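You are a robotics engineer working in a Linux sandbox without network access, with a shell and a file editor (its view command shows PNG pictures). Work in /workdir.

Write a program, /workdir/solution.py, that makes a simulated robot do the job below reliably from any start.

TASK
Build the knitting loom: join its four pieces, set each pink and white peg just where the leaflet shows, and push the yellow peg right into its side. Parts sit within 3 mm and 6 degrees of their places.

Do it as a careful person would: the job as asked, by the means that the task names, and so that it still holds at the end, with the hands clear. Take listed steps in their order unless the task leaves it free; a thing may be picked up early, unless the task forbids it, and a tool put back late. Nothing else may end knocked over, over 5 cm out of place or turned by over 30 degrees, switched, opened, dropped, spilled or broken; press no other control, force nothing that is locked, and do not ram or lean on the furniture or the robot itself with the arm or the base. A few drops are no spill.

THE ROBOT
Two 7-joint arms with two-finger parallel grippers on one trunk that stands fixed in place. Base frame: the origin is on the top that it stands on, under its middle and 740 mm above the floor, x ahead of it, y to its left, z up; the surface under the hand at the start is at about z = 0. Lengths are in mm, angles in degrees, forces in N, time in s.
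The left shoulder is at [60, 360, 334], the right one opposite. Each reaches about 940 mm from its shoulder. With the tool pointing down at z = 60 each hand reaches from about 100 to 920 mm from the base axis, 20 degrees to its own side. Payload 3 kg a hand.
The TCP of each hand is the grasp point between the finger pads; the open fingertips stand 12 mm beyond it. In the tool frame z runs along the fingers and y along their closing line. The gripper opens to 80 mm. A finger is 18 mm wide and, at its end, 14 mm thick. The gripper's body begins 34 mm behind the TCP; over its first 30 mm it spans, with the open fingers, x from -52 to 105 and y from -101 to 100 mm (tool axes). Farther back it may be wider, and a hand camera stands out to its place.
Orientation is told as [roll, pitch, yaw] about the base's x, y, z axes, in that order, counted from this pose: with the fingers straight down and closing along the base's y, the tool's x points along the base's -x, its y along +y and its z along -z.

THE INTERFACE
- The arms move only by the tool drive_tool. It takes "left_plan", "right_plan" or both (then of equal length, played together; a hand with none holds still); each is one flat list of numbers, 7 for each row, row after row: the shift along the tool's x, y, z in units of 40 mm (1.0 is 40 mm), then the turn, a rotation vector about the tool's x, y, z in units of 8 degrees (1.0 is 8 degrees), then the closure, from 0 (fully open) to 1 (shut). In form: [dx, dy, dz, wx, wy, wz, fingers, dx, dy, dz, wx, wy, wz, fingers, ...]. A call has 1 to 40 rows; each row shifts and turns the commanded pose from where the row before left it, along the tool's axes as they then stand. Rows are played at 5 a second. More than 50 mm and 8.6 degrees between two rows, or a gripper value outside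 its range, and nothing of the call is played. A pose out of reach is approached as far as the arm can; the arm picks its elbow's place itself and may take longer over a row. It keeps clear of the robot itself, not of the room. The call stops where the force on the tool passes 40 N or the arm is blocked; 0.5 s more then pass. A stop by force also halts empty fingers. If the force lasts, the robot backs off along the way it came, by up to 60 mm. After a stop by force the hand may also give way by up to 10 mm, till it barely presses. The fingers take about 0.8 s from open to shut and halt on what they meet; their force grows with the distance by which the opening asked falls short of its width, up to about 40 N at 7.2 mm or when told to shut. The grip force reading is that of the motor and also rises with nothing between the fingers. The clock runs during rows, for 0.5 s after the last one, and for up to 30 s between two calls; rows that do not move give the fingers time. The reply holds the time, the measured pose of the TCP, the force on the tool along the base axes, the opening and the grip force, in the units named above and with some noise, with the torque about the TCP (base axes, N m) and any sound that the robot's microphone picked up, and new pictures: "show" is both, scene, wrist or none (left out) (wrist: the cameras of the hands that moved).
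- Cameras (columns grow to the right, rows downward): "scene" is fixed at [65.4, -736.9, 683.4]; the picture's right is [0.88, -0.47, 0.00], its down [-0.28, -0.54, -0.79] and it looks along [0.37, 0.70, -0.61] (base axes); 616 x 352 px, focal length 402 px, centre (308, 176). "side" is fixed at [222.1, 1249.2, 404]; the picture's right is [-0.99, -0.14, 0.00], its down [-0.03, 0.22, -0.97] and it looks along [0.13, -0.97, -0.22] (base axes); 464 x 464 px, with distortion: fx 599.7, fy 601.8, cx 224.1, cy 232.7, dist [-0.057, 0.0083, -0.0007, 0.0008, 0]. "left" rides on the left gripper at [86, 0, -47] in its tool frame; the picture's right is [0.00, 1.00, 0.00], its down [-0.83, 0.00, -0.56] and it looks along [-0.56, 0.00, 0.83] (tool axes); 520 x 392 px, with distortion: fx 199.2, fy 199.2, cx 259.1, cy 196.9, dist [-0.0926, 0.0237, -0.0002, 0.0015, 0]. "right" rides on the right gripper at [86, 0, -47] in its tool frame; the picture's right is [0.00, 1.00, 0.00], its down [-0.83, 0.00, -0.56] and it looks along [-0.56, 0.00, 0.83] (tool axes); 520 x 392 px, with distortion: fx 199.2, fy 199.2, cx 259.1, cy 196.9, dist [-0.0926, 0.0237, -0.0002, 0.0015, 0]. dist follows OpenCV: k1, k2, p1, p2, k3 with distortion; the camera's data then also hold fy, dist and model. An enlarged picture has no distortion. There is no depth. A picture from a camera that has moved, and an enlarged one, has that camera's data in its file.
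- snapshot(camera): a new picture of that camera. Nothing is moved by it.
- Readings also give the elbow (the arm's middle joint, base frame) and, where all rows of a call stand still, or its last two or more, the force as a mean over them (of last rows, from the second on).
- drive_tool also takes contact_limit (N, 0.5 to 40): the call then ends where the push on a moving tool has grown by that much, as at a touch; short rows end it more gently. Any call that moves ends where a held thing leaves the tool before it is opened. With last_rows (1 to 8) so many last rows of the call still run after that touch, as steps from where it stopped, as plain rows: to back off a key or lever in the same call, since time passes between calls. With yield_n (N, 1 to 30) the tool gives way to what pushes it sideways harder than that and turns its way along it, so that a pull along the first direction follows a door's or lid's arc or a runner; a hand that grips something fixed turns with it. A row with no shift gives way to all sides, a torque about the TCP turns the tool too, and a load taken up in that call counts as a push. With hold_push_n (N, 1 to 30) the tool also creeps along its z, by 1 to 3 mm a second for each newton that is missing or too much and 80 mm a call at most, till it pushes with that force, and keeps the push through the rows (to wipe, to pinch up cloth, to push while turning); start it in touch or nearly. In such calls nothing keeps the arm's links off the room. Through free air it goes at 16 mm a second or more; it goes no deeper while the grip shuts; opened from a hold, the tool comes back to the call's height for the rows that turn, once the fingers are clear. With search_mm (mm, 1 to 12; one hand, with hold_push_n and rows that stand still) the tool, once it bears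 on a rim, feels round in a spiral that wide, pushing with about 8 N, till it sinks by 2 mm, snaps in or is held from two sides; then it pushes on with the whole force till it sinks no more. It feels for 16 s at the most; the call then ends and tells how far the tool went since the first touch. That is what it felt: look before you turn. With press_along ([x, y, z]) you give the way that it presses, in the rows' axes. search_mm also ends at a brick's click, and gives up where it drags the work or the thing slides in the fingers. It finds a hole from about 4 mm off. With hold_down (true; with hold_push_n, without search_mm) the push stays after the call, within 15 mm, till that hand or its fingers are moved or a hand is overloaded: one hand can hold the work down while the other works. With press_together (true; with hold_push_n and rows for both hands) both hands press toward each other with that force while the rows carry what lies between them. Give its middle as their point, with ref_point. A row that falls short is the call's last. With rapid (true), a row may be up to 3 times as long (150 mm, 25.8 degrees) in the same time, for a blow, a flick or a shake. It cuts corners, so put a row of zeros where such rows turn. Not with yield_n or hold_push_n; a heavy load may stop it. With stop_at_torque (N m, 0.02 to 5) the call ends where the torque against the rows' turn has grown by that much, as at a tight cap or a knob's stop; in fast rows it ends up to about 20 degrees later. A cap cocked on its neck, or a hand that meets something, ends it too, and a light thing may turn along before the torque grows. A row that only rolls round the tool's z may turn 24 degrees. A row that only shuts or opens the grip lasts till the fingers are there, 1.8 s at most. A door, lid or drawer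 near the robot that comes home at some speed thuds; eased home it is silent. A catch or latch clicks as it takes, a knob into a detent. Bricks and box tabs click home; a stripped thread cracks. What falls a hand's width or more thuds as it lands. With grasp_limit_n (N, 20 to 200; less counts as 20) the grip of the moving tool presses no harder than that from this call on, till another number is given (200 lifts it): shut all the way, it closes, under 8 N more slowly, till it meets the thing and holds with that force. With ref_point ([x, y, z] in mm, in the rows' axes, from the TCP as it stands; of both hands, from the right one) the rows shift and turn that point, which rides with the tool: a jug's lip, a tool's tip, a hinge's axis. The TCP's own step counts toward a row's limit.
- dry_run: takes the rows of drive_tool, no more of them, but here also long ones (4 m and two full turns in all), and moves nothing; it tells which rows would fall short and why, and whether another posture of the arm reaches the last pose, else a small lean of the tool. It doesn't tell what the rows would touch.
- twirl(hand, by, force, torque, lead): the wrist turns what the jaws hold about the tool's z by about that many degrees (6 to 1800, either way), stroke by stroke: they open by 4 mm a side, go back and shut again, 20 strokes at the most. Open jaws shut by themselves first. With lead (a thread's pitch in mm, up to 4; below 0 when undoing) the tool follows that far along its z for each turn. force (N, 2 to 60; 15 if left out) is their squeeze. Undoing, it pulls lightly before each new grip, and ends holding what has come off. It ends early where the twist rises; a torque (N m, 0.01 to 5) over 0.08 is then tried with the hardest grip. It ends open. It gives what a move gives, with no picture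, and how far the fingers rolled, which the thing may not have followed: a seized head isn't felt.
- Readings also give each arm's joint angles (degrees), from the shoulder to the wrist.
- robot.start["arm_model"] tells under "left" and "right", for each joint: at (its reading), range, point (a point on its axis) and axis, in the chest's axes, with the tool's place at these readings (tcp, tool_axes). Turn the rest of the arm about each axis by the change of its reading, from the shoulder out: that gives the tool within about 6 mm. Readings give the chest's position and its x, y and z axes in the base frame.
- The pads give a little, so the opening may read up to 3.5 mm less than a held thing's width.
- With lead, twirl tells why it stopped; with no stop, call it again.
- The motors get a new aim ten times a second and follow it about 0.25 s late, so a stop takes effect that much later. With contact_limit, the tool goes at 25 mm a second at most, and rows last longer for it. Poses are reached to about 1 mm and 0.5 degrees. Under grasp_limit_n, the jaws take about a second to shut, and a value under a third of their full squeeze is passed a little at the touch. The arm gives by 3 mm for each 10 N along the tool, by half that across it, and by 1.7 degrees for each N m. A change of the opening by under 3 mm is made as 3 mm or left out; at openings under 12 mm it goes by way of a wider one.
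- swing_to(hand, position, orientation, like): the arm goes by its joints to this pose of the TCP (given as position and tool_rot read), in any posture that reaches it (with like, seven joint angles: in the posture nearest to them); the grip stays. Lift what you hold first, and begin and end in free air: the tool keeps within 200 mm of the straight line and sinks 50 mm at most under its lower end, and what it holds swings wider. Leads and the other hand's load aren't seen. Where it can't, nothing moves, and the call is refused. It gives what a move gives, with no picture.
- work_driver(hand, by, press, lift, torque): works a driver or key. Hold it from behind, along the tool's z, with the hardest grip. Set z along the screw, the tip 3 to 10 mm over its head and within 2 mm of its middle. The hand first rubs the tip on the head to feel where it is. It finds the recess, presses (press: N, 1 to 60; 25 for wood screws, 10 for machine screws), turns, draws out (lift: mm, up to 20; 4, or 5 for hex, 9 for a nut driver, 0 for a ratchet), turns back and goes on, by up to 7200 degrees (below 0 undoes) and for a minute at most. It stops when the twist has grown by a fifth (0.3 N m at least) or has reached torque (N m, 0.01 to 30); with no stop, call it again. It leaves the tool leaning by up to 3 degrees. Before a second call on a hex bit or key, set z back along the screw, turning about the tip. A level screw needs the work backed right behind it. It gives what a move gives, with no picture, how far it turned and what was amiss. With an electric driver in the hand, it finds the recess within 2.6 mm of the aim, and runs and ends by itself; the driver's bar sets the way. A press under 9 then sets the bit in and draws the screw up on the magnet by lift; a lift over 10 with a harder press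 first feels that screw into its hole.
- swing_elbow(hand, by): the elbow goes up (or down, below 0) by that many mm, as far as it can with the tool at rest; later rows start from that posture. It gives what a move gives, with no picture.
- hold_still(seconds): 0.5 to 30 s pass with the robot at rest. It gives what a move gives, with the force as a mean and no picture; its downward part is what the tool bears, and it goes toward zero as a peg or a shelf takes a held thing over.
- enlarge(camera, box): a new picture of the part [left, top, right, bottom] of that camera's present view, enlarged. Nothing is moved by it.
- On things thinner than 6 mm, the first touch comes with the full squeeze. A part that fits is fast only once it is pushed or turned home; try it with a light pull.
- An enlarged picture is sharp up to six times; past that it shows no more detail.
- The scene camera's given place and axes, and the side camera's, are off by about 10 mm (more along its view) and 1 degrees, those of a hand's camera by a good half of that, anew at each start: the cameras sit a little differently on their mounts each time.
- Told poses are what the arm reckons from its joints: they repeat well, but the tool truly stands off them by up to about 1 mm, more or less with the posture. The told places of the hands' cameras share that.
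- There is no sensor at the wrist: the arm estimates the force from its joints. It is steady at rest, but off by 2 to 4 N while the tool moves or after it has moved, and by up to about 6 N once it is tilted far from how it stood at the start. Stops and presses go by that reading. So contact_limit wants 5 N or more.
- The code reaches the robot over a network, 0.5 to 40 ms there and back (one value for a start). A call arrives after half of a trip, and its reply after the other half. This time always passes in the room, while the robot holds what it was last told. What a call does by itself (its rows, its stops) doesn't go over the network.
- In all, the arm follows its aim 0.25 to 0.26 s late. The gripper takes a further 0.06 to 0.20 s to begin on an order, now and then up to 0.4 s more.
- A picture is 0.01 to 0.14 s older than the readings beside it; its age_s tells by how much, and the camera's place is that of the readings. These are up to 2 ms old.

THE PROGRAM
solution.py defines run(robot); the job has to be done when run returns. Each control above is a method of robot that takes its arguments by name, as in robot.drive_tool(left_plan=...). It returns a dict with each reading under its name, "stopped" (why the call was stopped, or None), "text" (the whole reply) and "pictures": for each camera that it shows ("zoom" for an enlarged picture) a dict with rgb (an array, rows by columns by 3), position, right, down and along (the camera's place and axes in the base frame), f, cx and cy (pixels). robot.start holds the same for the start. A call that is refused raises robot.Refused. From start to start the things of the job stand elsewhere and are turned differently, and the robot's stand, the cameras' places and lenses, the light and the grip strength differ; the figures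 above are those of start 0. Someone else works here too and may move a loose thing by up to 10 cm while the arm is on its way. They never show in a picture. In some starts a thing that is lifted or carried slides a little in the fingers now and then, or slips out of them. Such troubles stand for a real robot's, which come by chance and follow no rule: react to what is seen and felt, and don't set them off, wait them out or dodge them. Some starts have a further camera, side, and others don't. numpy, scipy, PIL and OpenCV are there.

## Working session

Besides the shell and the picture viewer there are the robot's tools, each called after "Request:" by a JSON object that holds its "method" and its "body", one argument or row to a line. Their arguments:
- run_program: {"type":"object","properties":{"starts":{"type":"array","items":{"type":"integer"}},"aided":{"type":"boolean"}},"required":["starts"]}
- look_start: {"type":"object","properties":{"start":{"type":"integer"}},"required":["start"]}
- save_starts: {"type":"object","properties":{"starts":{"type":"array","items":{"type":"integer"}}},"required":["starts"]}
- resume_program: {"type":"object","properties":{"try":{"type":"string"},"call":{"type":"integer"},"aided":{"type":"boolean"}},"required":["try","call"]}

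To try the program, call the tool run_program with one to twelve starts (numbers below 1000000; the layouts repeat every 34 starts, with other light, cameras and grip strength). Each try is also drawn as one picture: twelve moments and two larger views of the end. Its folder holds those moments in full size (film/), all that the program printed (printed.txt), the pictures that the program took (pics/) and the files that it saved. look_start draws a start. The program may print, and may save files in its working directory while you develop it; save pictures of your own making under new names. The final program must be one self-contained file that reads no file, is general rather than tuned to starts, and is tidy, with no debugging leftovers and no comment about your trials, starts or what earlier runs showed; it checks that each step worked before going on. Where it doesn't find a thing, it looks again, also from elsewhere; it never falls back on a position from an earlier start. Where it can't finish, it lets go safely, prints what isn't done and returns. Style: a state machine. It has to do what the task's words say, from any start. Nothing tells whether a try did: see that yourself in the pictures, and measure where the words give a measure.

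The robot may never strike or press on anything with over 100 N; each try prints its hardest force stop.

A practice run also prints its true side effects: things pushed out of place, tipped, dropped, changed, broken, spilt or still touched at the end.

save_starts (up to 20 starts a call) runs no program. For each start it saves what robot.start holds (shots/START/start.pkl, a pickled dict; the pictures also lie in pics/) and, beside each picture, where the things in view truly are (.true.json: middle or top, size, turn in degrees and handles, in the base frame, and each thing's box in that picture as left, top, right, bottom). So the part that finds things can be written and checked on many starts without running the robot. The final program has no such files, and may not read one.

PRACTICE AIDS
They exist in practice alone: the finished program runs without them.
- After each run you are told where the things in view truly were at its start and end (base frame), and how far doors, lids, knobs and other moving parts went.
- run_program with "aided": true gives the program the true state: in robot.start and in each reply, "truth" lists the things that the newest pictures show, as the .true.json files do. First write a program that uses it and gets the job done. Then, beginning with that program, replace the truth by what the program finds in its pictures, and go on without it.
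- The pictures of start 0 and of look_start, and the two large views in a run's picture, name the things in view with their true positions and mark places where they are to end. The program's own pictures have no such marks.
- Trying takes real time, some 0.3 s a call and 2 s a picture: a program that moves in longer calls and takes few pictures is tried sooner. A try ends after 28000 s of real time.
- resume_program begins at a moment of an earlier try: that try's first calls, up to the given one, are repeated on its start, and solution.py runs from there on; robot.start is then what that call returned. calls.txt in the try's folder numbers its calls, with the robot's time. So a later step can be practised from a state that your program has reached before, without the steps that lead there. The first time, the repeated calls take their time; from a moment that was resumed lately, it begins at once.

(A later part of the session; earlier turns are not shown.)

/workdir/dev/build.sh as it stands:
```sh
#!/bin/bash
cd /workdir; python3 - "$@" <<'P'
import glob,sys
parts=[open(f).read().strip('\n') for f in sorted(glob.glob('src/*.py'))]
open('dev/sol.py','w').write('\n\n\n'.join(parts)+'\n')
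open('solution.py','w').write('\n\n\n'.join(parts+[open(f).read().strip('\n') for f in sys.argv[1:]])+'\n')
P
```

View /workdir/runs/021_start4/film.png

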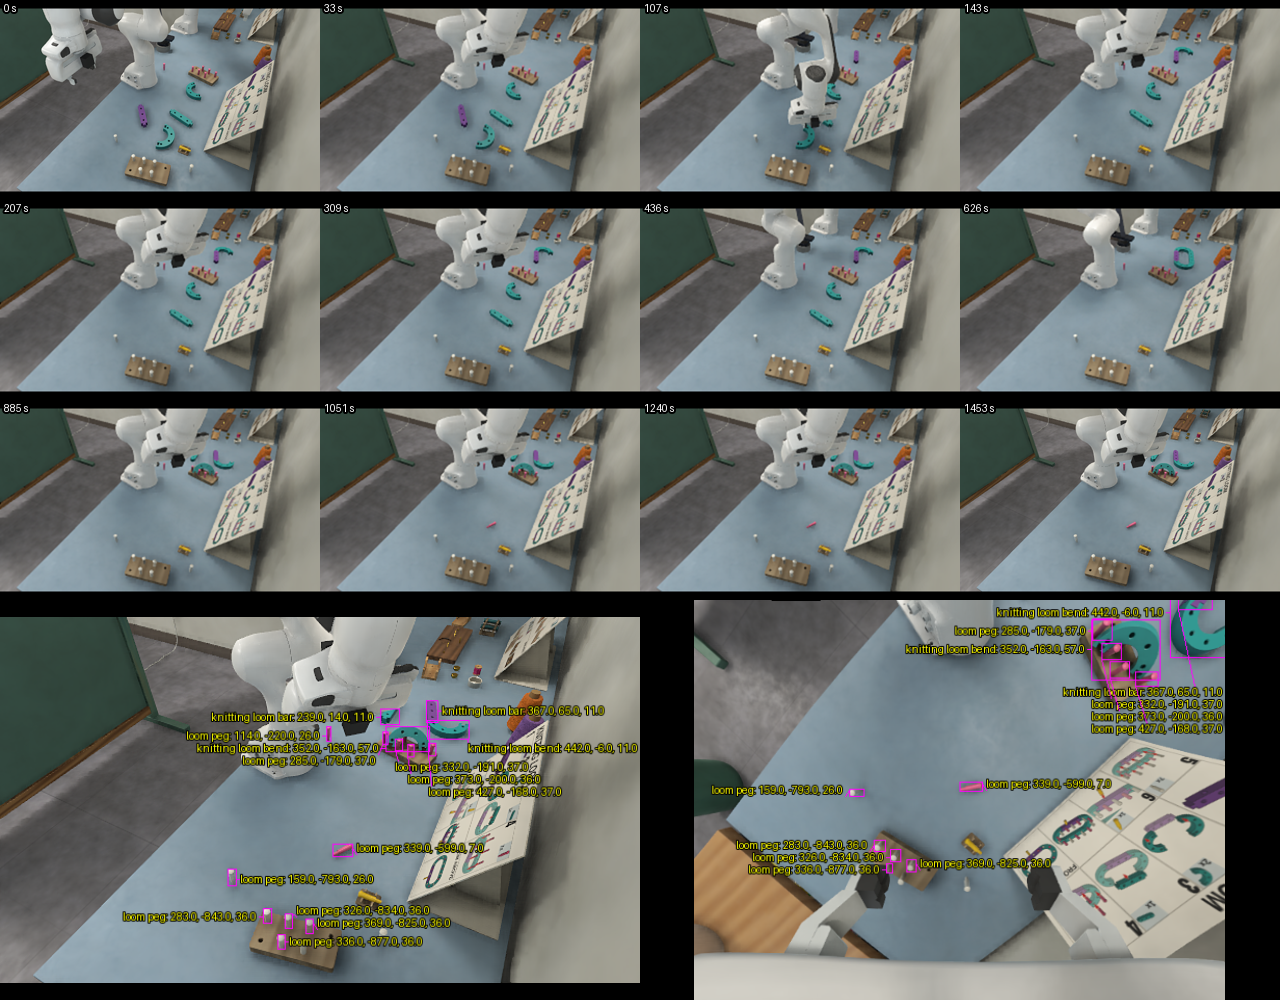

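```bash
cd /workdir/runs/021_start4 && sed -n '60,95p;147,281p' log.txt | cut -c1-260
```

```text
      fit 103 P teal r 2 q 0.82 n 120 [-0.08  0.25  0.57] [ 0.34  0.66 -0.07]
      fit 103 G purple r 2.5 q 0.95 n 113 [-0.05  0.37 -0.63] [-0.13  0.4   0.37]
    meas [-0.29  0.1  16.41 -0.08 -0.22 -0.5 ] F [-0.2 -2.1  0.8] w 31.3
SEAT call 103 clock 128.8 real 132
      fit 104 P teal r 2 q 0.85 n 119 [-0.14  0.27  0.61] [ 0.27  0.64 -0.09]
      fit 104 G purple r 2.5 q 0.96 n 112 [ 0.08 -0.07 -0.75] [-0.07  0.45 -0.02]
    meas [-0.2   0.08 16.41 -0.09 -0.21 -0.46] F [-0.2 -2.1  0.8] w 31.3
      fit 106 P teal r 2 q 0.82 n 118 [-0.29  0.3   0.67] [ 0.28  0.6  -0.12]
      fit 106 G purple r 2.5 q 0.96 n 111 [-0.34  0.02 -0.72] [-0.14  0.38 -0.19]
    meas [ 0.06 -0.33 16.   -0.05 -0.31  0.26] F [-0.2 -1.9  1.2] w 31.3
      fit 108 P teal r 2 q 0.85 n 119 [-0.2   0.29  0.65] [ 0.28  0.66 -0.11]
      fit 108 G purple r 2.5 q 0.96 n 110 [ 0.02  0.02 -0.66] [-0.29  0.37 -0.1 ]
    meas [ 0.17 -0.12 16.14 -0.03 -0.43  0.35] F [-0.1 -2.   1.1] w 31.3
      fit 110 P teal r 2 q 0.84 n 117 [-0.12  0.26  0.63] [ 0.31  0.7  -0.11]
      fit 110 G purple r 2.5 q 0.95 n 112 [ 0.43  0.09 -0.6 ] [-0.1   0.32  0.28]
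    meas [-0.25  0.17 16.92  0.12 -0.23 -0.44] F [ 0.8 -1.4  1.4] w 31.3
      fit 113 P teal r 2 q 0.9 n 152 [-0.35  0.11  0.83] [0.32 0.68 0.15]
      fit 113 G purple r 2.5 q 0.98 n 113 [ 0.35  0.2  -0.63] [-0.17  0.46 -0.42]
    meas [ 0.19 -0.47  0.38 -0.55 -0.08  0.17] F [ 0.7 -2.   4. ] w 31.3
RELEASE call 113 clock 135.1 real 142
    ! 114 drive_tool stopped in row 1 (right hand): the force on the tool passed its limit at 40 N (the readings are from after the stop); the commanded pose is now the measured one  [[1.4, -2.0, 0.9], [1.0, -0.3, 0.5]]
CHECK call 115 clock 137.4 real 143
      fit 116 G purple r 5 q 0.96 n 268 [ 0.08  0.24 -0.34] [-0.07  0.16  0.09]
      fit 116 G purple r 2 q 0.96 n 268 [ 0.03  0.01 -0.34] [-0.06  0.18  0.  ]
      fit 116 P teal r 6 q 0.99 n 219 [-0.44  0.19 -0.77] [-0.07 -0.2   0.22]
  misfit 0.93
CHOOSE call 116 clock 137.4 real 144
  task teal bend [ 371. -316.    0.] -> right bend [434.  20.  -0.] left cost 0.2 pick [-69. 731.  14. -13.  -0.   0.] put [-47. 530.  14.  32.   0.  -0.]
FETCH call 119 clock 143.4 real 147
      fit 122 P teal r 6 q 0.89 n 244 [-0.37  1.12  0.1 ] [ 0.06 -0.09  0.09]
      fit 125 P teal r 3 q 0.69 n 154 [ 0.25 -0.49  0.32] [-0.17 -0.11  0.13]
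CARRY call 127 clock 158.2 real 155
      fit 129 P teal r 7 q 0.73 n 139 [-0.27 -0.34 -0.45] [ 0.21 -0.27  0.49]
      fit 129 G purple+teal r 8 q 0.0 n 0 [0. 0. 0.] [0. 0. 0.]
  TROUBLE the loom is not where it was
RECOVER call 129 clock 161.9 real 159
  task teal bend [ 373. -316.    0.] -> right bend [434.  21.   0.] left cost 2.66 pick [-68. 720.  16. -29.  15.   0.] put [-47. 518.  16.  18.  15.   0.]
FETCH call 452 clock 538.7 real 611
      fit 455 P teal r 6 q 0.85 n 232 [-0.07  0.81  0.32] [-0.03 -0.1   0.19]
      fit 458 P teal r 3 q 0.74 n 179 [-0.01 -0.04  0.02] [ 0.05 -0.14  0.06]
CARRY call 459 clock 571.0 real 621
      fit 461 P teal r 7 q 0.84 n 180 [-0.04 -0.1  -0.36] [ 0.02  0.01 -0.54]
      fit 461 G purple+teal r 8 q 0.95 n 216 [-1.19  0.81  0.23] [0.13 0.22 0.13]
      fit 461 G purple r 2 q 0.95 n 216 [ 0.05 -0.    0.07] [0.17 0.22 0.01]
ENTER call 461 clock 574.8 real 625
      fit 463 P teal r 2 q 0.87 n 86 [ 0.51 -0.19 -1.15] [ 0.05 -0.64 -0.48]
      fit 463 G purple r 2.5 q 0.91 n 90 [ 0.09  0.05 -0.4 ] [-0.17  0.22 -0.18]
    meas [-0.65  0.29 31.96  0.53 -0.24  0.4 ] F [ 0.7  1.8 -0.6] w 31.6
      fit 465 P teal r 2 q 0.84 n 98 [ 0.11 -0.39 -0.38] [ 0.13 -0.02 -0.23]
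      fit 465 G purple r 2.5 q 0.92 n 91 [ 0.1  -0.37 -0.12] [-0.2   0.4   0.13]
    meas [ 0.47  0.16 23.59 -0.52  0.52 -0.25] F [-0.1  0.5 -0.1] w 31.6
      fit 467 P teal r 2 q 0.79 n 105 [ 0.06 -0.31 -0.47] [ 0.32 -0.26 -0.28]
      fit 467 G purple r 2.5 q 0.85 n 91 [0.12 0.45 0.02] [0.03 0.4  0.44]
    meas [ 0.88 -0.17 16.67 -0.52 -0.01 -0.64] F [0.9 1.2 0.3] w 31.6
SEAT call 467 clock 578.5 real 630
      fit 468 P teal r 2 q 0.79 n 107 [ 0.14 -0.34 -0.5 ] [ 0.3  -0.2  -0.27]
      fit 468 G purple r 2.5 q 0.87 n 90 [ 0.22 -0.01 -0.08] [-0.15  0.41 -0.17]
    meas [ 0.67 -0.19 16.83 -0.48  0.21 -0.48] F [0.9 1.2 0.3] w 31.6
      fit 470 P teal r 2 q 0.79 n 105 [ 0.1  -0.39 -0.49] [ 0.32 -0.22 -0.22]
      fit 470 G purple r 2.5 q 0.9 n 91 [ 0.09  0.05 -0.11] [-0.24  0.35 -0.07]
    meas [ 0.57 -0.1  16.79 -0.53  0.28 -0.44] F [1.1 1.3 0.3] w 31.6
      fit 472 P teal r 2 q 0.78 n 107 [ 0.09 -0.35 -0.5 ] [ 0.35 -0.28 -0.24]
      fit 472 G purple r 2.5 q 0.86 n 90 [-0.19 -0.03 -0.1 ] [-0.12  0.46  0.04]
    meas [ 0.25 -0.23 16.57 -0.48  0.06  0.07] F [0.7 1.2 0.3] w 31.6
      fit 474 P teal r 2 q 0.74 n 171 [ 0.08 -0.05 -0.35] [-0.2  -0.21 -0.76]
      fit 474 G purple r 2.5 q 0.95 n 97 [ 0.43 -0.63 -0.23] [-0.39  0.32  0.16]
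    meas [-0.25  0.16  0.62  0.34  0.76  0.3 ] F [-0.2  0.3  3.6] w 31.9
RELEASE call 474 clock 583.3 real 638
CHECK call 476 clock 585.6 real 639
      fit 477 G purple+teal r 5 q 0.92 n 400 [ 0.51  0.12 -0.15] [-0.08 -0.   -0.07]
      fit 477 G purple r 2 q 0.95 n 269 [-0.07  0.11  0.01] [0.2  0.22 0.25]
      fit 477 P teal r 6 q 0.96 n 216 [ 0.49 -0.21 -0.1 ] [ 0.05 -0.2  -0.1 ]
  misfit 0.84
CHOOSE call 477 clock 585.6 real 640
  task teal bar [ 364. -542.    0.] -> teal bar [467.  92.  -0.] right cost 0.11 pick [-31. 354.  14.  16.  -0.   0.] put [ 48. 608.  14.  58.   0.  -0.]
FETCH call 480 clock 591.0 real 643
      fit 483 P teal r 6 q 0.98 n 232 [-0.46 -0.14 -0.63] [ 0.01 -0.   -0.03]
      fit 486 P teal r 3 q 0.83 n 217 [-0.09 -0.21 -0.38] [ 0.02  0.03 -0.16]
CARRY call 488 clock 600.3 real 650
      fit 490 P teal r 7 q 0.93 n 188 [-0.43  0.17  0.38] [0.17 0.04 0.04]
      fit 490 G purple+teal r 8 q 0.91 n 549 [ 0.56 -1.71 -1.04] [ 0.1  -0.32 -0.19]
      fit 490 G teal r 2 q 0.9 n 202 [-0.07  0.02 -1.06] [ 0.08 -0.19 -0.02]
      fit 490 G teal r 2 q 0.84 n 92 [-0.06 -0.27 -1.04] [-0.03 -0.33 -0.18]
ENTER call 490 clock 607.4 real 662
      fit 492 P teal r 2 q 0.88 n 69 [-0.46  0.15  0.95] [0.06 0.53 0.05]
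      fit 492 G teal r 2.5 q 0.84 n 70 [ 0.07  0.14 -0.56] [-0.02  0.18 -0.04]
    meas [-0.08 -0.3  30.69 -0.28 -0.22 -0.05] F [-0.2 -1.2  0.4] w 29.9
      fit 494 P teal r 2 q 0.95 n 82 [-0.35  0.06  0.6 ] [0.21 0.32 0.12]
      fit 494 G teal r 2.5 q 0.89 n 66 [-0.05  0.01 -0.65] [0.16 0.21 0.  ]
    meas [ 0.03  0.27 25.68  0.37 -0.08 -0.12] F [ 0.4 -1.5  1.5] w 29.9
      fit 496 P teal r 2 q 0.92 n 85 [-0.25  0.16  0.44] [-0.14  0.22  0.07]
      fit 496 G teal r 2.5 q 0.88 n 68 [ 0.15 -0.1  -0.54] [ 0.24  0.19 -0.04]
    meas [ 0.28 -0.   23.7  -0.53 -0.17  0.45] F [ 0.5 -1.1  1. ] w 29.9
      fit 498 P teal r 2 q 0.9 n 82 [-0.26  0.07  0.61] [0.21 0.38 0.12]
      fit 498 G teal r 2.5 q 0.92 n 66 [-0.09 -0.12 -0.56] [ 0.12  0.21 -0.01]
    meas [ 0.18  0.25 24.64  0.36 -0.12 -0.06] F [ 0.9 -1.6  0.5] w 29.9
      fit 500 P teal r 2 q 0.93 n 85 [-0.24  0.03  0.42] [0.09 0.25 0.17]
      fit 500 G teal r 2.5 q 0.89 n 66 [ 0.25  0.03 -0.58] [ 0.34  0.16 -0.01]
    meas [ 0.27  0.17 24.41  0.11  0.31 -0.15] F [-0.7 -1.4  1.2] w 29.9
      fit 502 P teal r 2 q 0.98 n 82 [-0.48  0.12  0.38] [-0.07  0.03  0.12]
      fit 502 G teal r 2.5 q 0.84 n 63 [-1.16  0.21 -0.77] [ 0.19 -0.02  0.49]
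    meas [ 0.03  0.54 17.08 -0.04  0.69 -0.57] F [ 1.8 -1.8 -1.4] w 29.9
SEAT call 502 clock 613.6 real 675
      fit 503 P teal r 2 q 0.99 n 84 [-0.47  0.07  0.3 ] [-0.09 -0.05  0.17]
      fit 503 G teal r 2.5 q 0.9 n 63 [-0.1   0.01 -0.68] [ 0.18  0.18 -0.03]
    meas [ 0.02  0.61 17.24 -0.06  0.74 -0.59] F [ 1.8 -1.8 -1.4] w 29.9
      fit 505 P teal r 2 q 0.95 n 141 [-0.38  0.17  0.35] [0.22 0.22 0.02]
      fit 505 G teal r 2.5 q 0.92 n 86 [ 0.49  0.35 -1.22] [ 0.17 -0.32 -0.18]
    meas [ 0.05  0.32  0.6   0.3   0.32 -0.3 ] F [0.2 0.  2.6] w 29.9
RELEASE call 505 clock 616.7 real 681
CHECK call 507 clock 619.2 real 684
      fit 508 G purple+teal r 5 q 0.88 n 665 [-0.03 -0.23 -0.96] [-0.05 -0.32  0.02]
      fit 508 G teal r 2 q 0.91 n 403 [-0.03 -0.   -1.06] [-0.03 -0.37 -0.04]
      fit 508 P teal r 6 q 0.89 n 217 [-0.21 -0.24 -0.76] [-0.03 -0.01  0.01]
  misfit 0.99
CHOOSE call 508 clock 619.2 real 684
    dry left hand would fall short: row 13, 14, 15, 16, 17 (row 13: the arm would meet the other arm; short by 70.0 mm and 8.0 degrees; another posture of the arm reaches the last pose)
    dry left hand would fall short: row 13, 14, 15, 16, 17 (row 13: the arm would meet the other arm; short by 70.0 mm and 8.0 degrees; another posture of the arm reaches the last pose)
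    dry left hand would fall short: row 13, 14, 15, 16, 17 (row 13: the arm would meet the other arm; short by 70.0 mm and 8.0 degrees; another posture of the arm reaches the last pose)
    dry left hand would fall short: row 13, 14, 15, 16, 17 (row 13: the arm would meet the other arm; short by 70.0 mm and 8.0 degrees; another posture of the arm reaches the last pose)
    dry left hand would fall short: row 13, 14, 15, 16, 17 (row 13: the arm would meet the other arm; short by 70.0 mm and 8.0 degrees; another posture of the arm reaches the last pose)
    dry left hand would fall short: row 13, 14, 15, 16, 17 (row 13: the arm would meet the other arm; short by 70.0 mm and 8.0 degrees; another posture of the arm reaches the last pose)
    dry left hand would fall short: row 13, 14, 15, 16, 17 (row 13: the arm would meet the other arm; short by 70.0 mm and 8.0 degrees; another posture of the arm reaches the last pose)
    dry left hand would fall short: row 13, 14, 15, 16, 17 (row 13: the arm would meet the other arm; short by 70.0 mm and 8.0 degrees; another posture of the arm reaches the last pose)
    dry left hand would fall short: row 13, 14, 15, 16, 17 (row 13: the arm would meet the other arm; short by 70.0 mm and 8.0 degrees; another posture of the arm reaches the last pose)
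    dry left hand would fall short: row 13, 14, 15, 16, 17 (row 13: the arm would meet the other arm; short by 70.0 mm and 8.0 degrees; another posture of the arm reaches the last pose)
    dry left hand would fall short: row 13, 14, 15, 16, 17 (row 13: the arm would meet the other arm; short by 70.0 mm and 8.0 degrees; another posture of the arm reaches the last pose)
    dry left hand would fall short: row 13, 14, 15, 16, 17 (row 13: the arm would meet the other arm; short by 70.0 mm and 8.0 degrees; another posture of the arm reaches the last pose)
    dry left hand would fall short: row 13, 14, 15, 16, 17 (row 13: the arm would meet the other arm; short by 70.0 mm and 8.0 degrees; another posture of the arm reaches the last pose)
    dry left hand would fall short: row 13, 14, 15, 16, 17 (row 13: the arm would meet the other arm; short by 70.0 mm and 8.0 degrees; another posture of the arm reaches the last pose)
  task pink peg [ 384. -159.   10.] -> pink peg 7 [371. 171.   7.] right cost 0.27 pick [ 32. 381.  48.   2.   0.  -0.] put [ 60. 616.  45.  31.   0.  -0.]
FETCH call 525 clock 628.7 real 708
      fit 528 T pink r 6 q 1.0 n 85 [-0.82 -0.83  0.32] [ 0.23 -0.09  1.97]
      fit 531 T pink r 3 q 0.81 n 96 [ 0.65  0.6  -1.26] [0.05 0.17 0.39]
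CARRY call 533 clock 639.7 real 716
      fit 535 T pink r 7 q 0.86 n 72 [-1.19 -0.16  0.92] [1.23 0.04 0.09]
      fit 535 G purple+teal r 8 q 0.83 n 380 [ 0.39 -0.11 -1.34] [-0.02 -0.36 -0.01]
      fit 535 G teal r 2 q 0.91 n 254 [ 0.04 -0.36 -1.11] [ 0.01 -0.26  0.06]
ENTER call 535 clock 643.4 real 722
      fit 537 T pink r 2 q 0.89 n 75 [-0.26 -0.17 -0.04] [ 1.15  0.4  -0.01]
      fit 537 G teal r 2.5 q 0.96 n 184 [ 0.04 -0.03 -1.25] [ 0.04 -0.52 -0.18]
    meas [-0.84  0.48 24.14  0.4   0.27  0.58] F [ 1.8 -2.   0.3] w 11.3
      fit 539 T pink r 2 q 0.91 n 79 [ 0.2  -0.14 -0.22] [1.22 0.08 0.  ]
      fit 539 G teal r 2.5 q 0.96 n 159 [-0.26 -0.06 -1.1 ] [-0.04 -0.54 -0.03]
    meas [-0.8  -0.75 16.7  -0.12 -0.28  0.03] F [ 1.9 -0.3  0.3] w 11.3
      fit 541 T pink r 2 q 0.95 n 79 [ 0.21 -0.14 -0.22] [ 1.2   0.15 -0.01]
      fit 541 G teal r 2.5 q 0.96 n 163 [-0.12  0.01 -1.38] [-0.02 -0.41  0.04]
    meas [ 0.11 -0.25 16.66 -0.21 -0.21 -0.01] F [ 1.7 -0.7  1.4] w 11.3
    ! 542 drive_tool stopped in row 6 (right hand): the force on the tool changed by as much as was asked; the commanded pose now lies on the row's line, as far along as the tool got  [[1.9, -0.9, 1.5], [1.0, 0.5, -0.1]]
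      fit 543 T pink r 2 q 0.89 n 65 [ 0.41 -0.15 -0.31] [ 1.21 -0.04  0.02]
      fit 543 G teal r 2.5 q 0.95 n 148 [ 0.    0.83 -1.39] [ 0.07 -0.49 -0.12]
    meas [-0.37  0.19 12.77 -0.16 -0.3   0.11] F [ 1.9 -0.9  1.5] w 11.3
      fit 545 T pink r 7 q 0.76 n 72 [-1.12 -0.22  0.86] [1.1  0.68 0.06]
      fit 546 T pink r 2 q 0.84 n 75 [-0.15 -0.14  0.21] [ 1.2  -0.16 -0.01]
      fit 546 G teal r 2.5 q 0.95 n 164 [-0.07 -0.04 -1.18] [ 0.06 -0.58 -0.07]
    meas [ 0.27  0.02 16.79 -0.09 -0.44  0.19] F [-0.8 -1.5  0.3] w 11.3
      fit 548 T pink r 2 q 0.9 n 59 [ 0.4  -0.13 -0.27] [1.15 0.09 0.02]
      fit 548 G teal r 2.5 q 0.97 n 142 [-0.93  0.3  -1.11] [ 0.09 -0.49  0.25]
    meas [-0.53  0.17  9.05  0.25  0.05 -0.13] F [-1.1 -2.2  1.5] w 11.3
SEAT call 548 clock 651.3 real 734
      fit 549 T pink r 2 q 0.93 n 59 [ 0.4  -0.14 -0.3 ] [1.21 0.17 0.04]
      fit 549 G teal r 2.5 q 0.94 n 142 [-0.16 -0.08 -1.21] [ 0.1  -0.51 -0.11]
    meas [-0.54  0.07  9.29  0.21  0.12 -0.03] F [-1.1 -2.2  1.5] w 11.3
      fit 551 T pink r 2 q 0.9 n 48 [ 0.45 -0.12 -0.33] [ 1.17 -0.21 -0.02]
      fit 551 G teal r 2.5 q 0.92 n 132 [ 0.29  0.42 -1.23] [ 0.08 -0.46 -0.27]
    meas [-0.57  0.07  1.02  0.14 -0.33  0.26] F [-1.6 -1.1  2.9] w 11.3
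RELEASE call 551 clock 653.4 real 738
CHECK call 553 clock 655.8 real 741
      fit 554 G purple+teal r 5 q 0.32 n 378 [-4.75  1.23  0.01] [-0.63 -0.01  0.58]
  TROUBLE the loom is not where it was
RECOVER call 554 clock 655.8 real 741
```

```bash
cd /workdir/runs/021_start4 && sed -n '112,117p;550,557p' calls.txt | cut -c1-330; python3 ../../dev/mont.py /workdir/pics/m.png 2 0.9 d0551_seat.jpg d0554_check.jpg d0129_carry.jpg d0113_seat.jpg; cat ../../dev/mont.py
```

```text
112 135.1 s drive_tool
113 135.1 s enlarge
114 136.0 s drive_tool
115 137.4 s drive_tool
116 137.4 s enlarge
117 140.7 s drive_tool
550 653.4 s drive_tool
551 653.5 s enlarge
552 654.5 s drive_tool
553 655.8 s drive_tool
554 655.8 s enlarge
555 656.6 s drive_tool
556 658.0 s drive_tool
557 660.9 s drive_tool
import sys,cv2,numpy as np
out,nc,sc=sys.argv[1],int(sys.argv[2]),float(sys.argv[3])
ims=[cv2.imread(f) for f in sys.argv[4:]]
ims=[cv2.resize(i,None,fx=sc,fy=sc,interpolation=cv2.INTER_CUBIC if sc>1 else cv2.INTER_AREA) for i in ims]
H=max(i.shape[0] for i in ims);W=max(i.shape[1] for i in ims)
M=np.zeros((H*((len(ims)+nc-1)//nc),W*nc,3),np.uint8)
for k,i in enumerate(ims):
    M[k//nc*H:k//nc*H+i.shape[0],k%nc*W:k%nc*W+i.shape[1]]=i
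    cv2.putText(M,sys.argv[4+k].split('/')[-1][:-4],(k%nc*W+3,k//nc*H+12),0,0.4,(0,255,255),1)
cv2.imwrite(out,M)
```

View /workdir/pics/m.png

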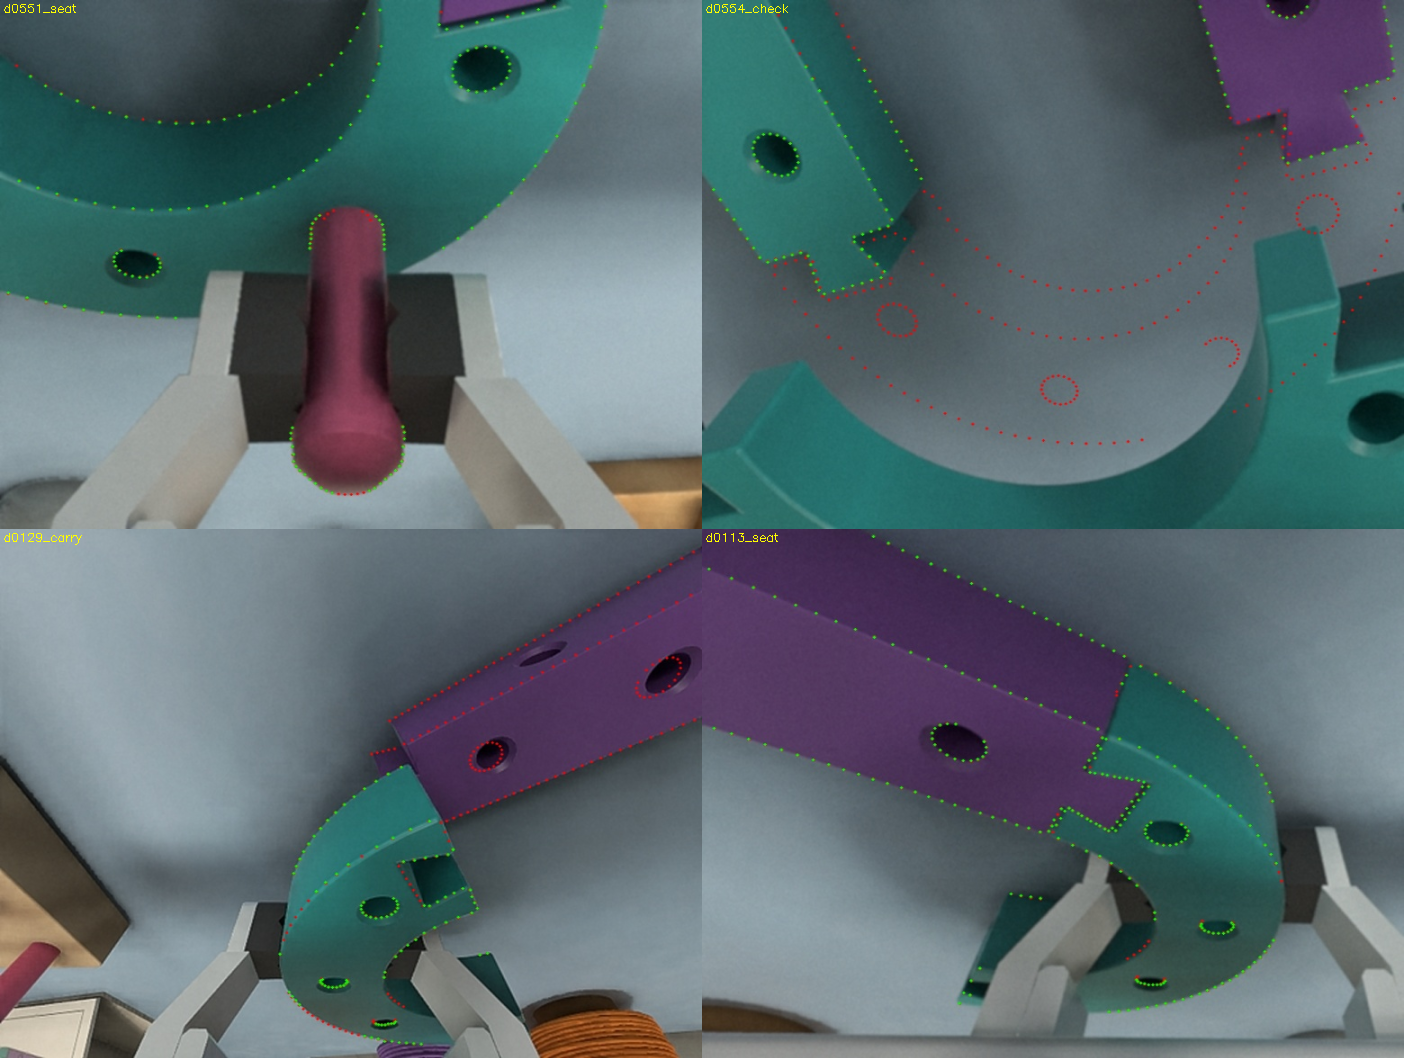

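```bash
cd /workdir && cat > dev/y1.py <<'E'
def run(robot):
    def p(r): print(r['clock'], r['right_position'], r['right_wrist_force'], r['right_gripper_width'], r['right_grasp_force'], r['stopped'], r.get('sound'), [k for k in r if 'right' not in k and 'left' not in k and 'chest' not in k])
    c = 1-24/80
    p(robot.drive_tool(right_plan=[0,0,0,0,0,0,c], show='wrist'))
    p(robot.drive_tool(right_plan=[0,0,0,0,0,0,c], show='wrist'))
    for k in range(4): p(robot.drive_tool(right_plan=[0,0,-.2,0,0,0,c], show='wrist'))
E
bash dev/build.sh dev/y1.py
```

```text
(no output)
```

Request:
{"method": "resume_program", "body": {
  "try": "021_start4",
  "call": 551
}}

```text
start 4: the program ran to its end; ended at 658 s after 6 calls; force stops 1, the hardest at 40 N; side effects: knit peg pink is still touched; knit bend does not stay where it was left; picture: runs/022_start4/film.png
truly, at the start (base frame, mm): knitting loom bar middle [187.0, -614.0, 11.0], turned 130.0 degrees; knitting loom bar middle [365.0, -541.0, 11.0], turned -15.0 degrees; knitting loom bend middle [345.0, -335.0, 11.0], turned -142.0 degrees; knitting loom bend middle [354.0, -676.0, 11.0], turned 7.0 degrees; loom peg middle [114.0, -220.0, 26.0], turned 128.0 degrees; loom peg middle [288.0, -180.0, 36.0], turned -103.0 degrees; loom peg middle [341.0, -147.0, 36.0], turned -103.0 degrees; loom peg middle [330.0, -190.0, 36.0], turned -103.0 degrees; loom peg middle [383.0, -157.0, 36.0], turned -103.0 degrees; loom peg middle [373.0, -200.0, 36.0], turned -103.0 degrees; loom peg middle [426.0, -168.0, 36.0], turned -103.0 degrees; loom peg middle [283.0, -843.0, 36.0], turned -78.0 degrees; loom peg middle [159.0, -793.0, 26.0], turned -92.0 degrees; loom peg middle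 [326.0, -834.0, 36.0], turned -78.0 degrees; loom peg middle [336.0, -877.0, 36.0], turned -78.0 degrees; loom peg middle [369.0, -825.0, 36.0], turned -78.0 degrees
truly, at the end (base frame, mm): knitting loom bar middle [367.0, 65.0, 11.0], turned -72.0 degrees; knitting loom bar middle [463.0, 95.0, 11.0], turned 108.0 degrees; knitting loom bend middle [442.0, -6.0, 11.0], turned -73.0 degrees; knitting loom bend middle [388.0, 166.0, 41.0], turned 107.0 degrees; loom peg middle [114.0, -220.0, 26.0], turned 128.0 degrees; loom peg middle [287.0, -180.0, 36.0], turned -103.0 degrees; loom peg middle [340.0, -147.0, 36.0], turned -103.0 degrees; loom peg middle [330.0, -190.0, 36.0], turned -103.0 degrees; loom peg middle [365.0, 173.0, 65.0], turned -49.0 degrees; loom peg middle [373.0, -200.0, 36.0], turned -103.0 degrees; loom peg middle [426.0, -168.0, 36.0], turned -103.0 degrees; loom peg middle [283.0, -843.0, 36.0], turned -78.0 degrees; loom peg middle [159.0, -793.0, 26.0], turned -92.0 degrees; loom peg middle [326.0, -834.0, 36.0], turned -78.0 degrees; loom peg middle [336.0, -877.0, 36.0], turned -78.0 degrees; loom peg middle [369.0, -825.0, 36.0], turned -78.0 degrees
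654.4 [371.6, 172.5, 46.1] [-1.1, -2.6, 4.5] 24.1 0.1 None None ['stopped', 'text', 'clock', 'stops so far', 'pictures']
655.1 [371.6, 172.5, 46.1] [-1.1, -2.4, 4.5] 24.1 0.1 None None ['stopped', 'text', 'clock', 'stops so far', 'pictures']
656.0 [370.6, 172.0, 52.7] [-0.3, -0.9, -0.1] 24.1 0.1 None None ['stopped', 'text', 'clock', 'stops so far', 'pictures']
656.8 [371.5, 172.2, 61.2] [-0.9, -0.6, 0.6] 24.1 0.0 None None ['stopped', 'text', 'clock', 'stops so far', 'pictures']
657.5 [371.6, 172.1, 68.6] [-2.6, -0.2, -0.7] 24.1 0.1 None None ['stopped', 'text', 'clock', 'stops so far', 'pictures']
658.3 [371.6, 172.0, 76.9] [-1.2, -2.3, -0.2] 24.1 0.1 None None ['stopped', 'text', 'clock', 'stops so far', 'pictures']
```

```bash
cd /workdir/runs/022_start4 && ls pics film | head -40; python3 ../../dev/mont.py /workdir/pics/m.png 3 1.2 $(ls pics/*right.png | tail -6)
```

```text
film:
00_0s.png
01_22s.png
02_58s.png
03_100s.png
04_135s.png
05_171s.png
06_207s.png
07_269s.png
08_346s.png
09_436s.png
10_528s.png
11_658s.png

pics:
592_zoom.json
592_zoom.png
593_right.json
593_right.png
594_right.json
594_right.png
595_right.json
595_right.png
596_right.json
596_right.png
597_right.json
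597_right.png
598_right.json
598_right.png
```

View /workdir/pics/m.png

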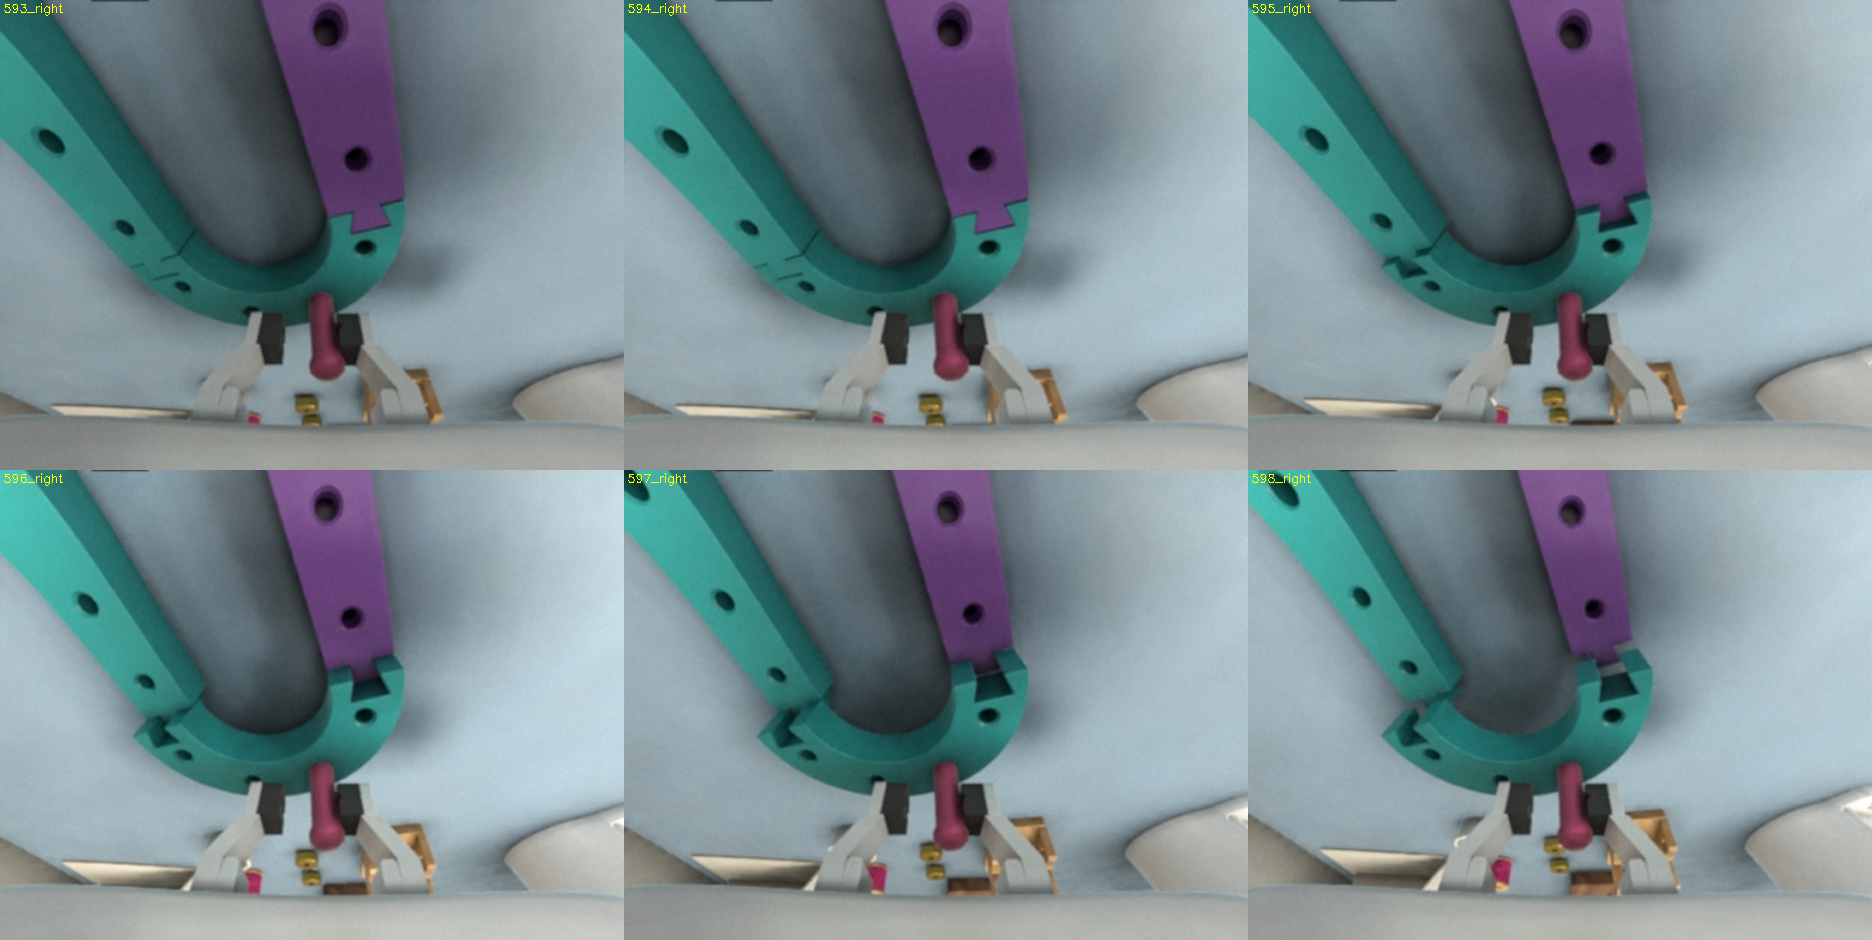

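View /workdir/runs/022_start4/film.png

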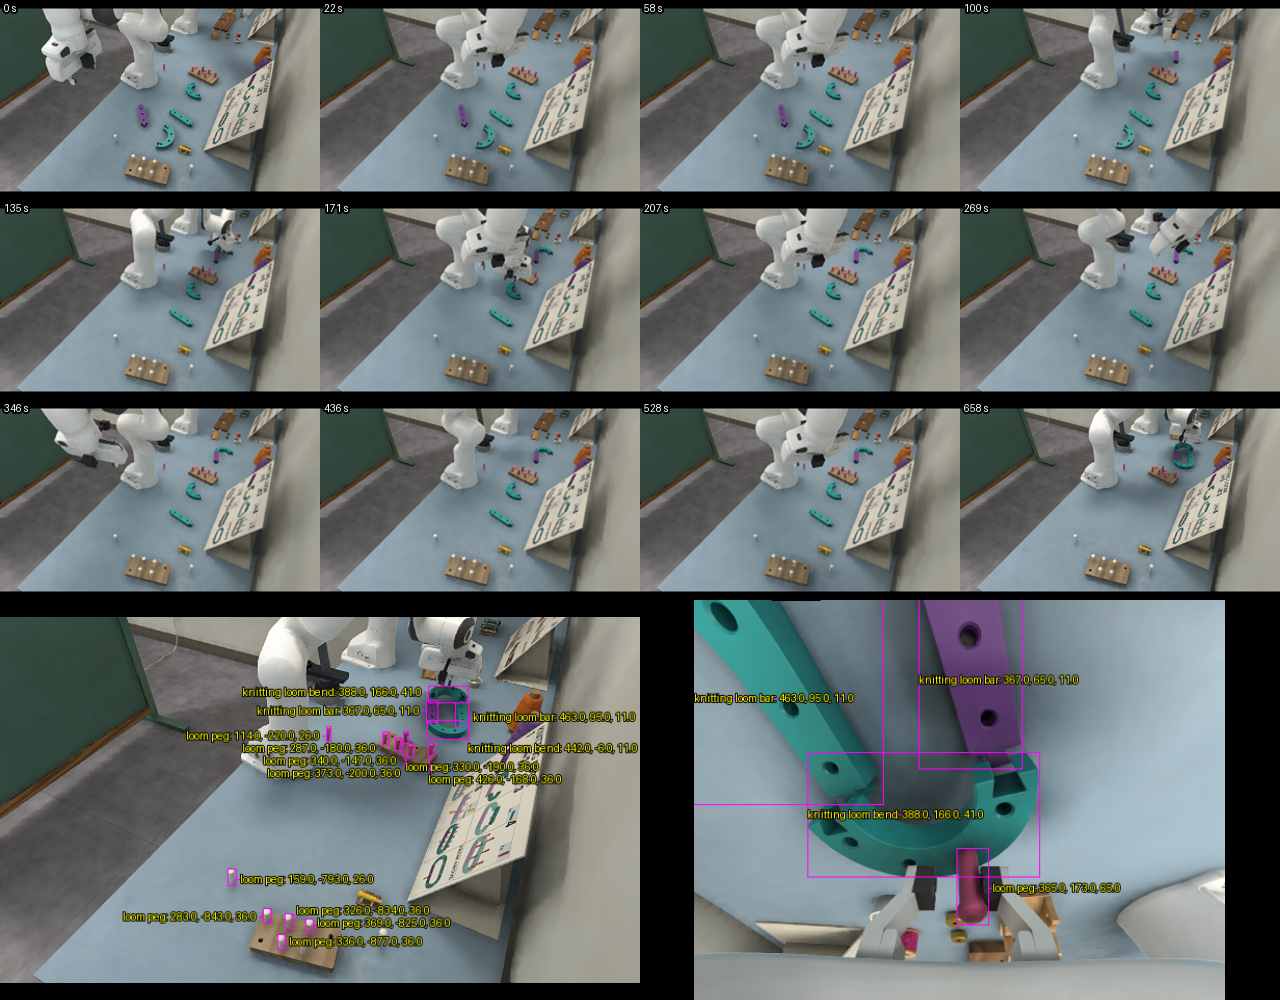

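```bash
cd /workdir && python3 - <<'E'
import cv2,glob,numpy as np
def g(im): return np.uint8(255*(im/255.)**.55)
a=cv2.imread('runs/022_start4/pics/592_zoom.png')[170:392,150:370]
b=cv2.imread('runs/022_start4/pics/594_right.png')[235:325,205:295]
ims=[cv2.resize(g(x),(600,600),interpolation=cv2.INTER_CUBIC) for x in (a,b)]
import json
fs=sorted(glob.glob('runs/021_start4/pics/*.png'),key=lambda f:int(f.split('/')[-1].split('_')[0])); print(len(fs),fs[-1])
for n in ('d0531_fetch','d0535_carry','d0541_enter','d0543_enter'):
    ims.append(cv2.resize(g(cv2.imread(f'runs/021_start4/{n}.jpg')[:, 96:684]),(600,600)))
cv2.imwrite('pics/m.png',np.vstack([np.hstack(ims[:3]),np.hstack(ims[3:])]))
E
```

```text
948 runs/021_start4/pics/1511_zoom.png
```

View /workdir/pics/m.png

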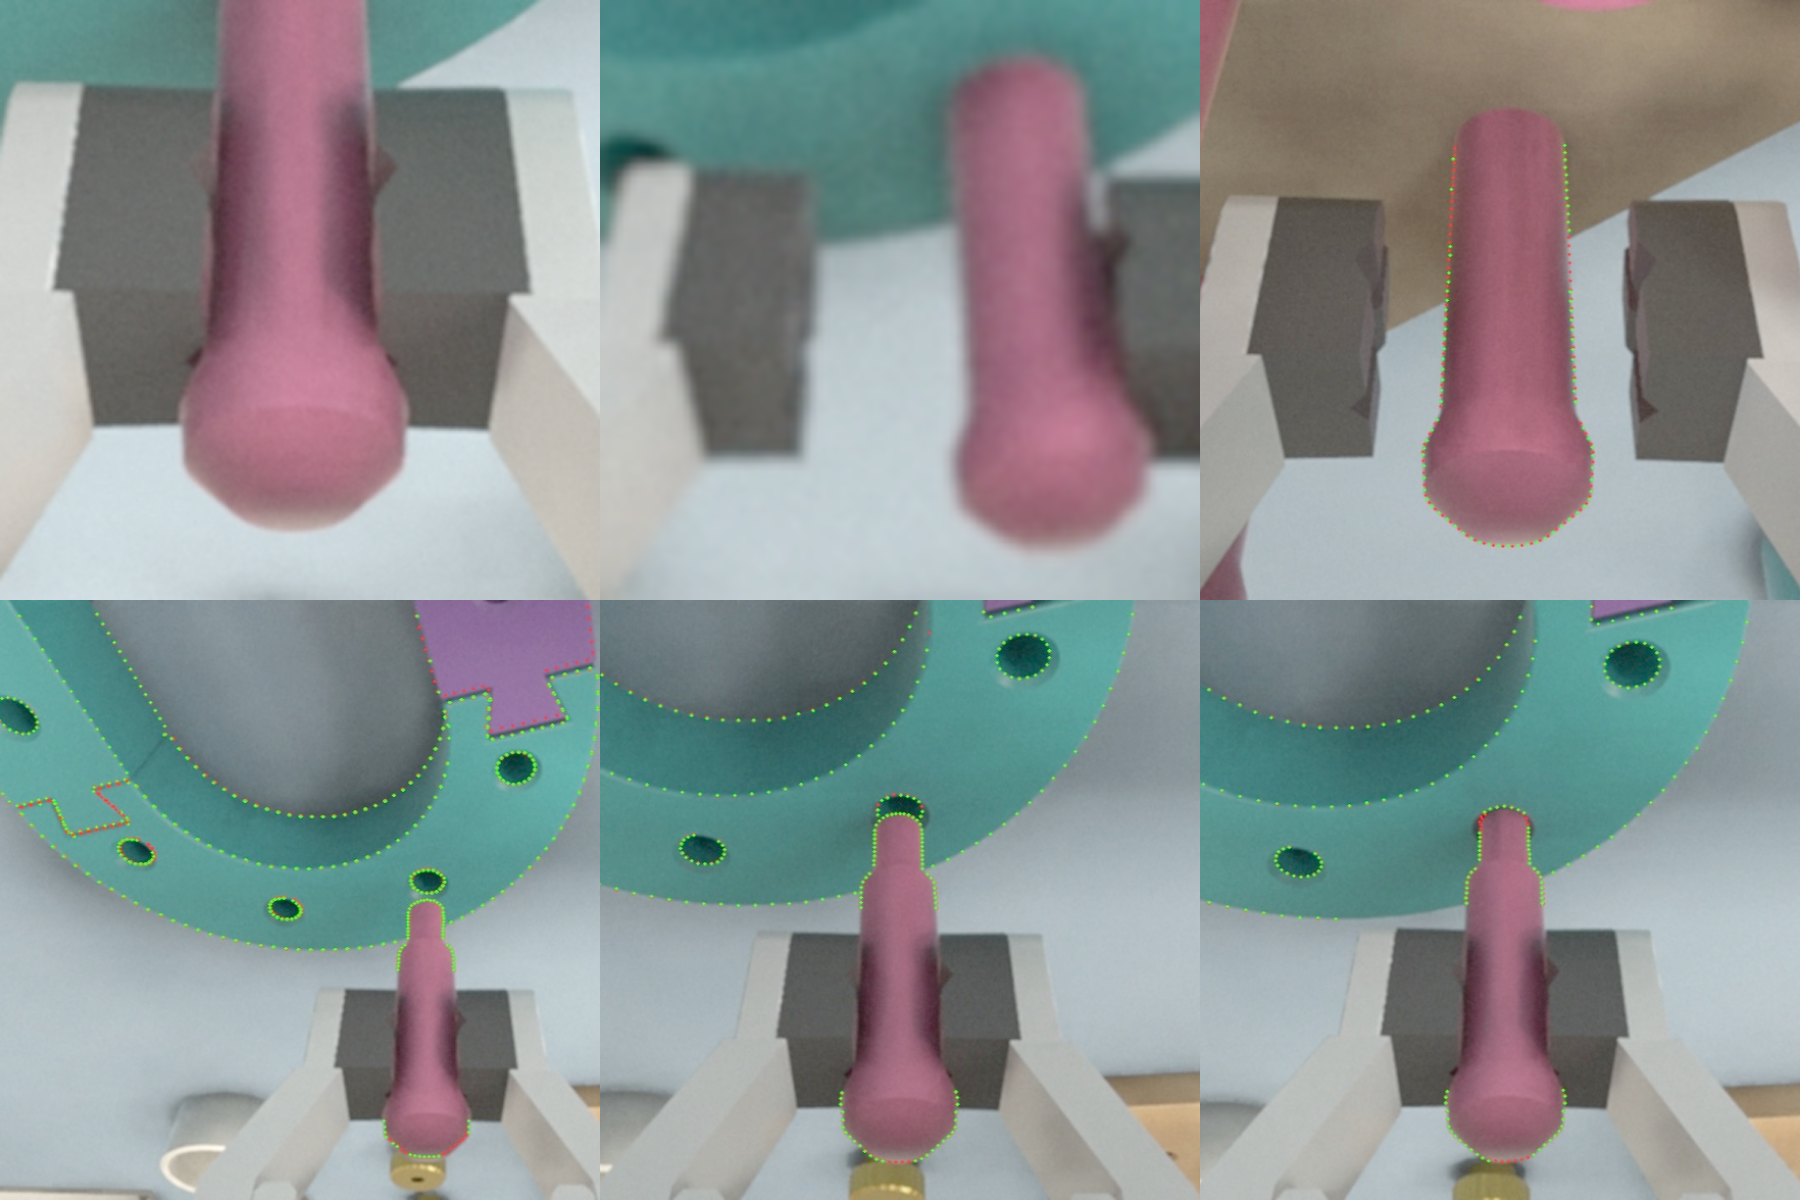

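```bash
cd /workdir && cat > dev/y1.py <<'E'
def run(robot):
    def p(r,t=''): print(t, r['clock'], r['right_position'], r['right_wrist_force'], r['right_gripper_width'], r['right_grasp_force'], r['stopped'], r.get('sound'))
    c = 1-24/80
    def go(row, w, t, **k): p(robot.drive_tool(right_plan=[*row, 1-w/80], show='wrist', **k), t)
    Z=[0]*6
    go(Z,24,'open'); go(Z,0,'shut'); go([0,0,-.03,0,0,0],0,'up1'); go(Z,24,'open'); go([0,0,0,0,0,1],24,'twist'); go([0,0,0,0,0,-2],24,'twist'); go([0,0,0,0,0,1],24,'twist'); go([0,0,.05,0,0,0],24,'down')
E
bash dev/build.sh dev/y1.py
```

```text
(no output)
```

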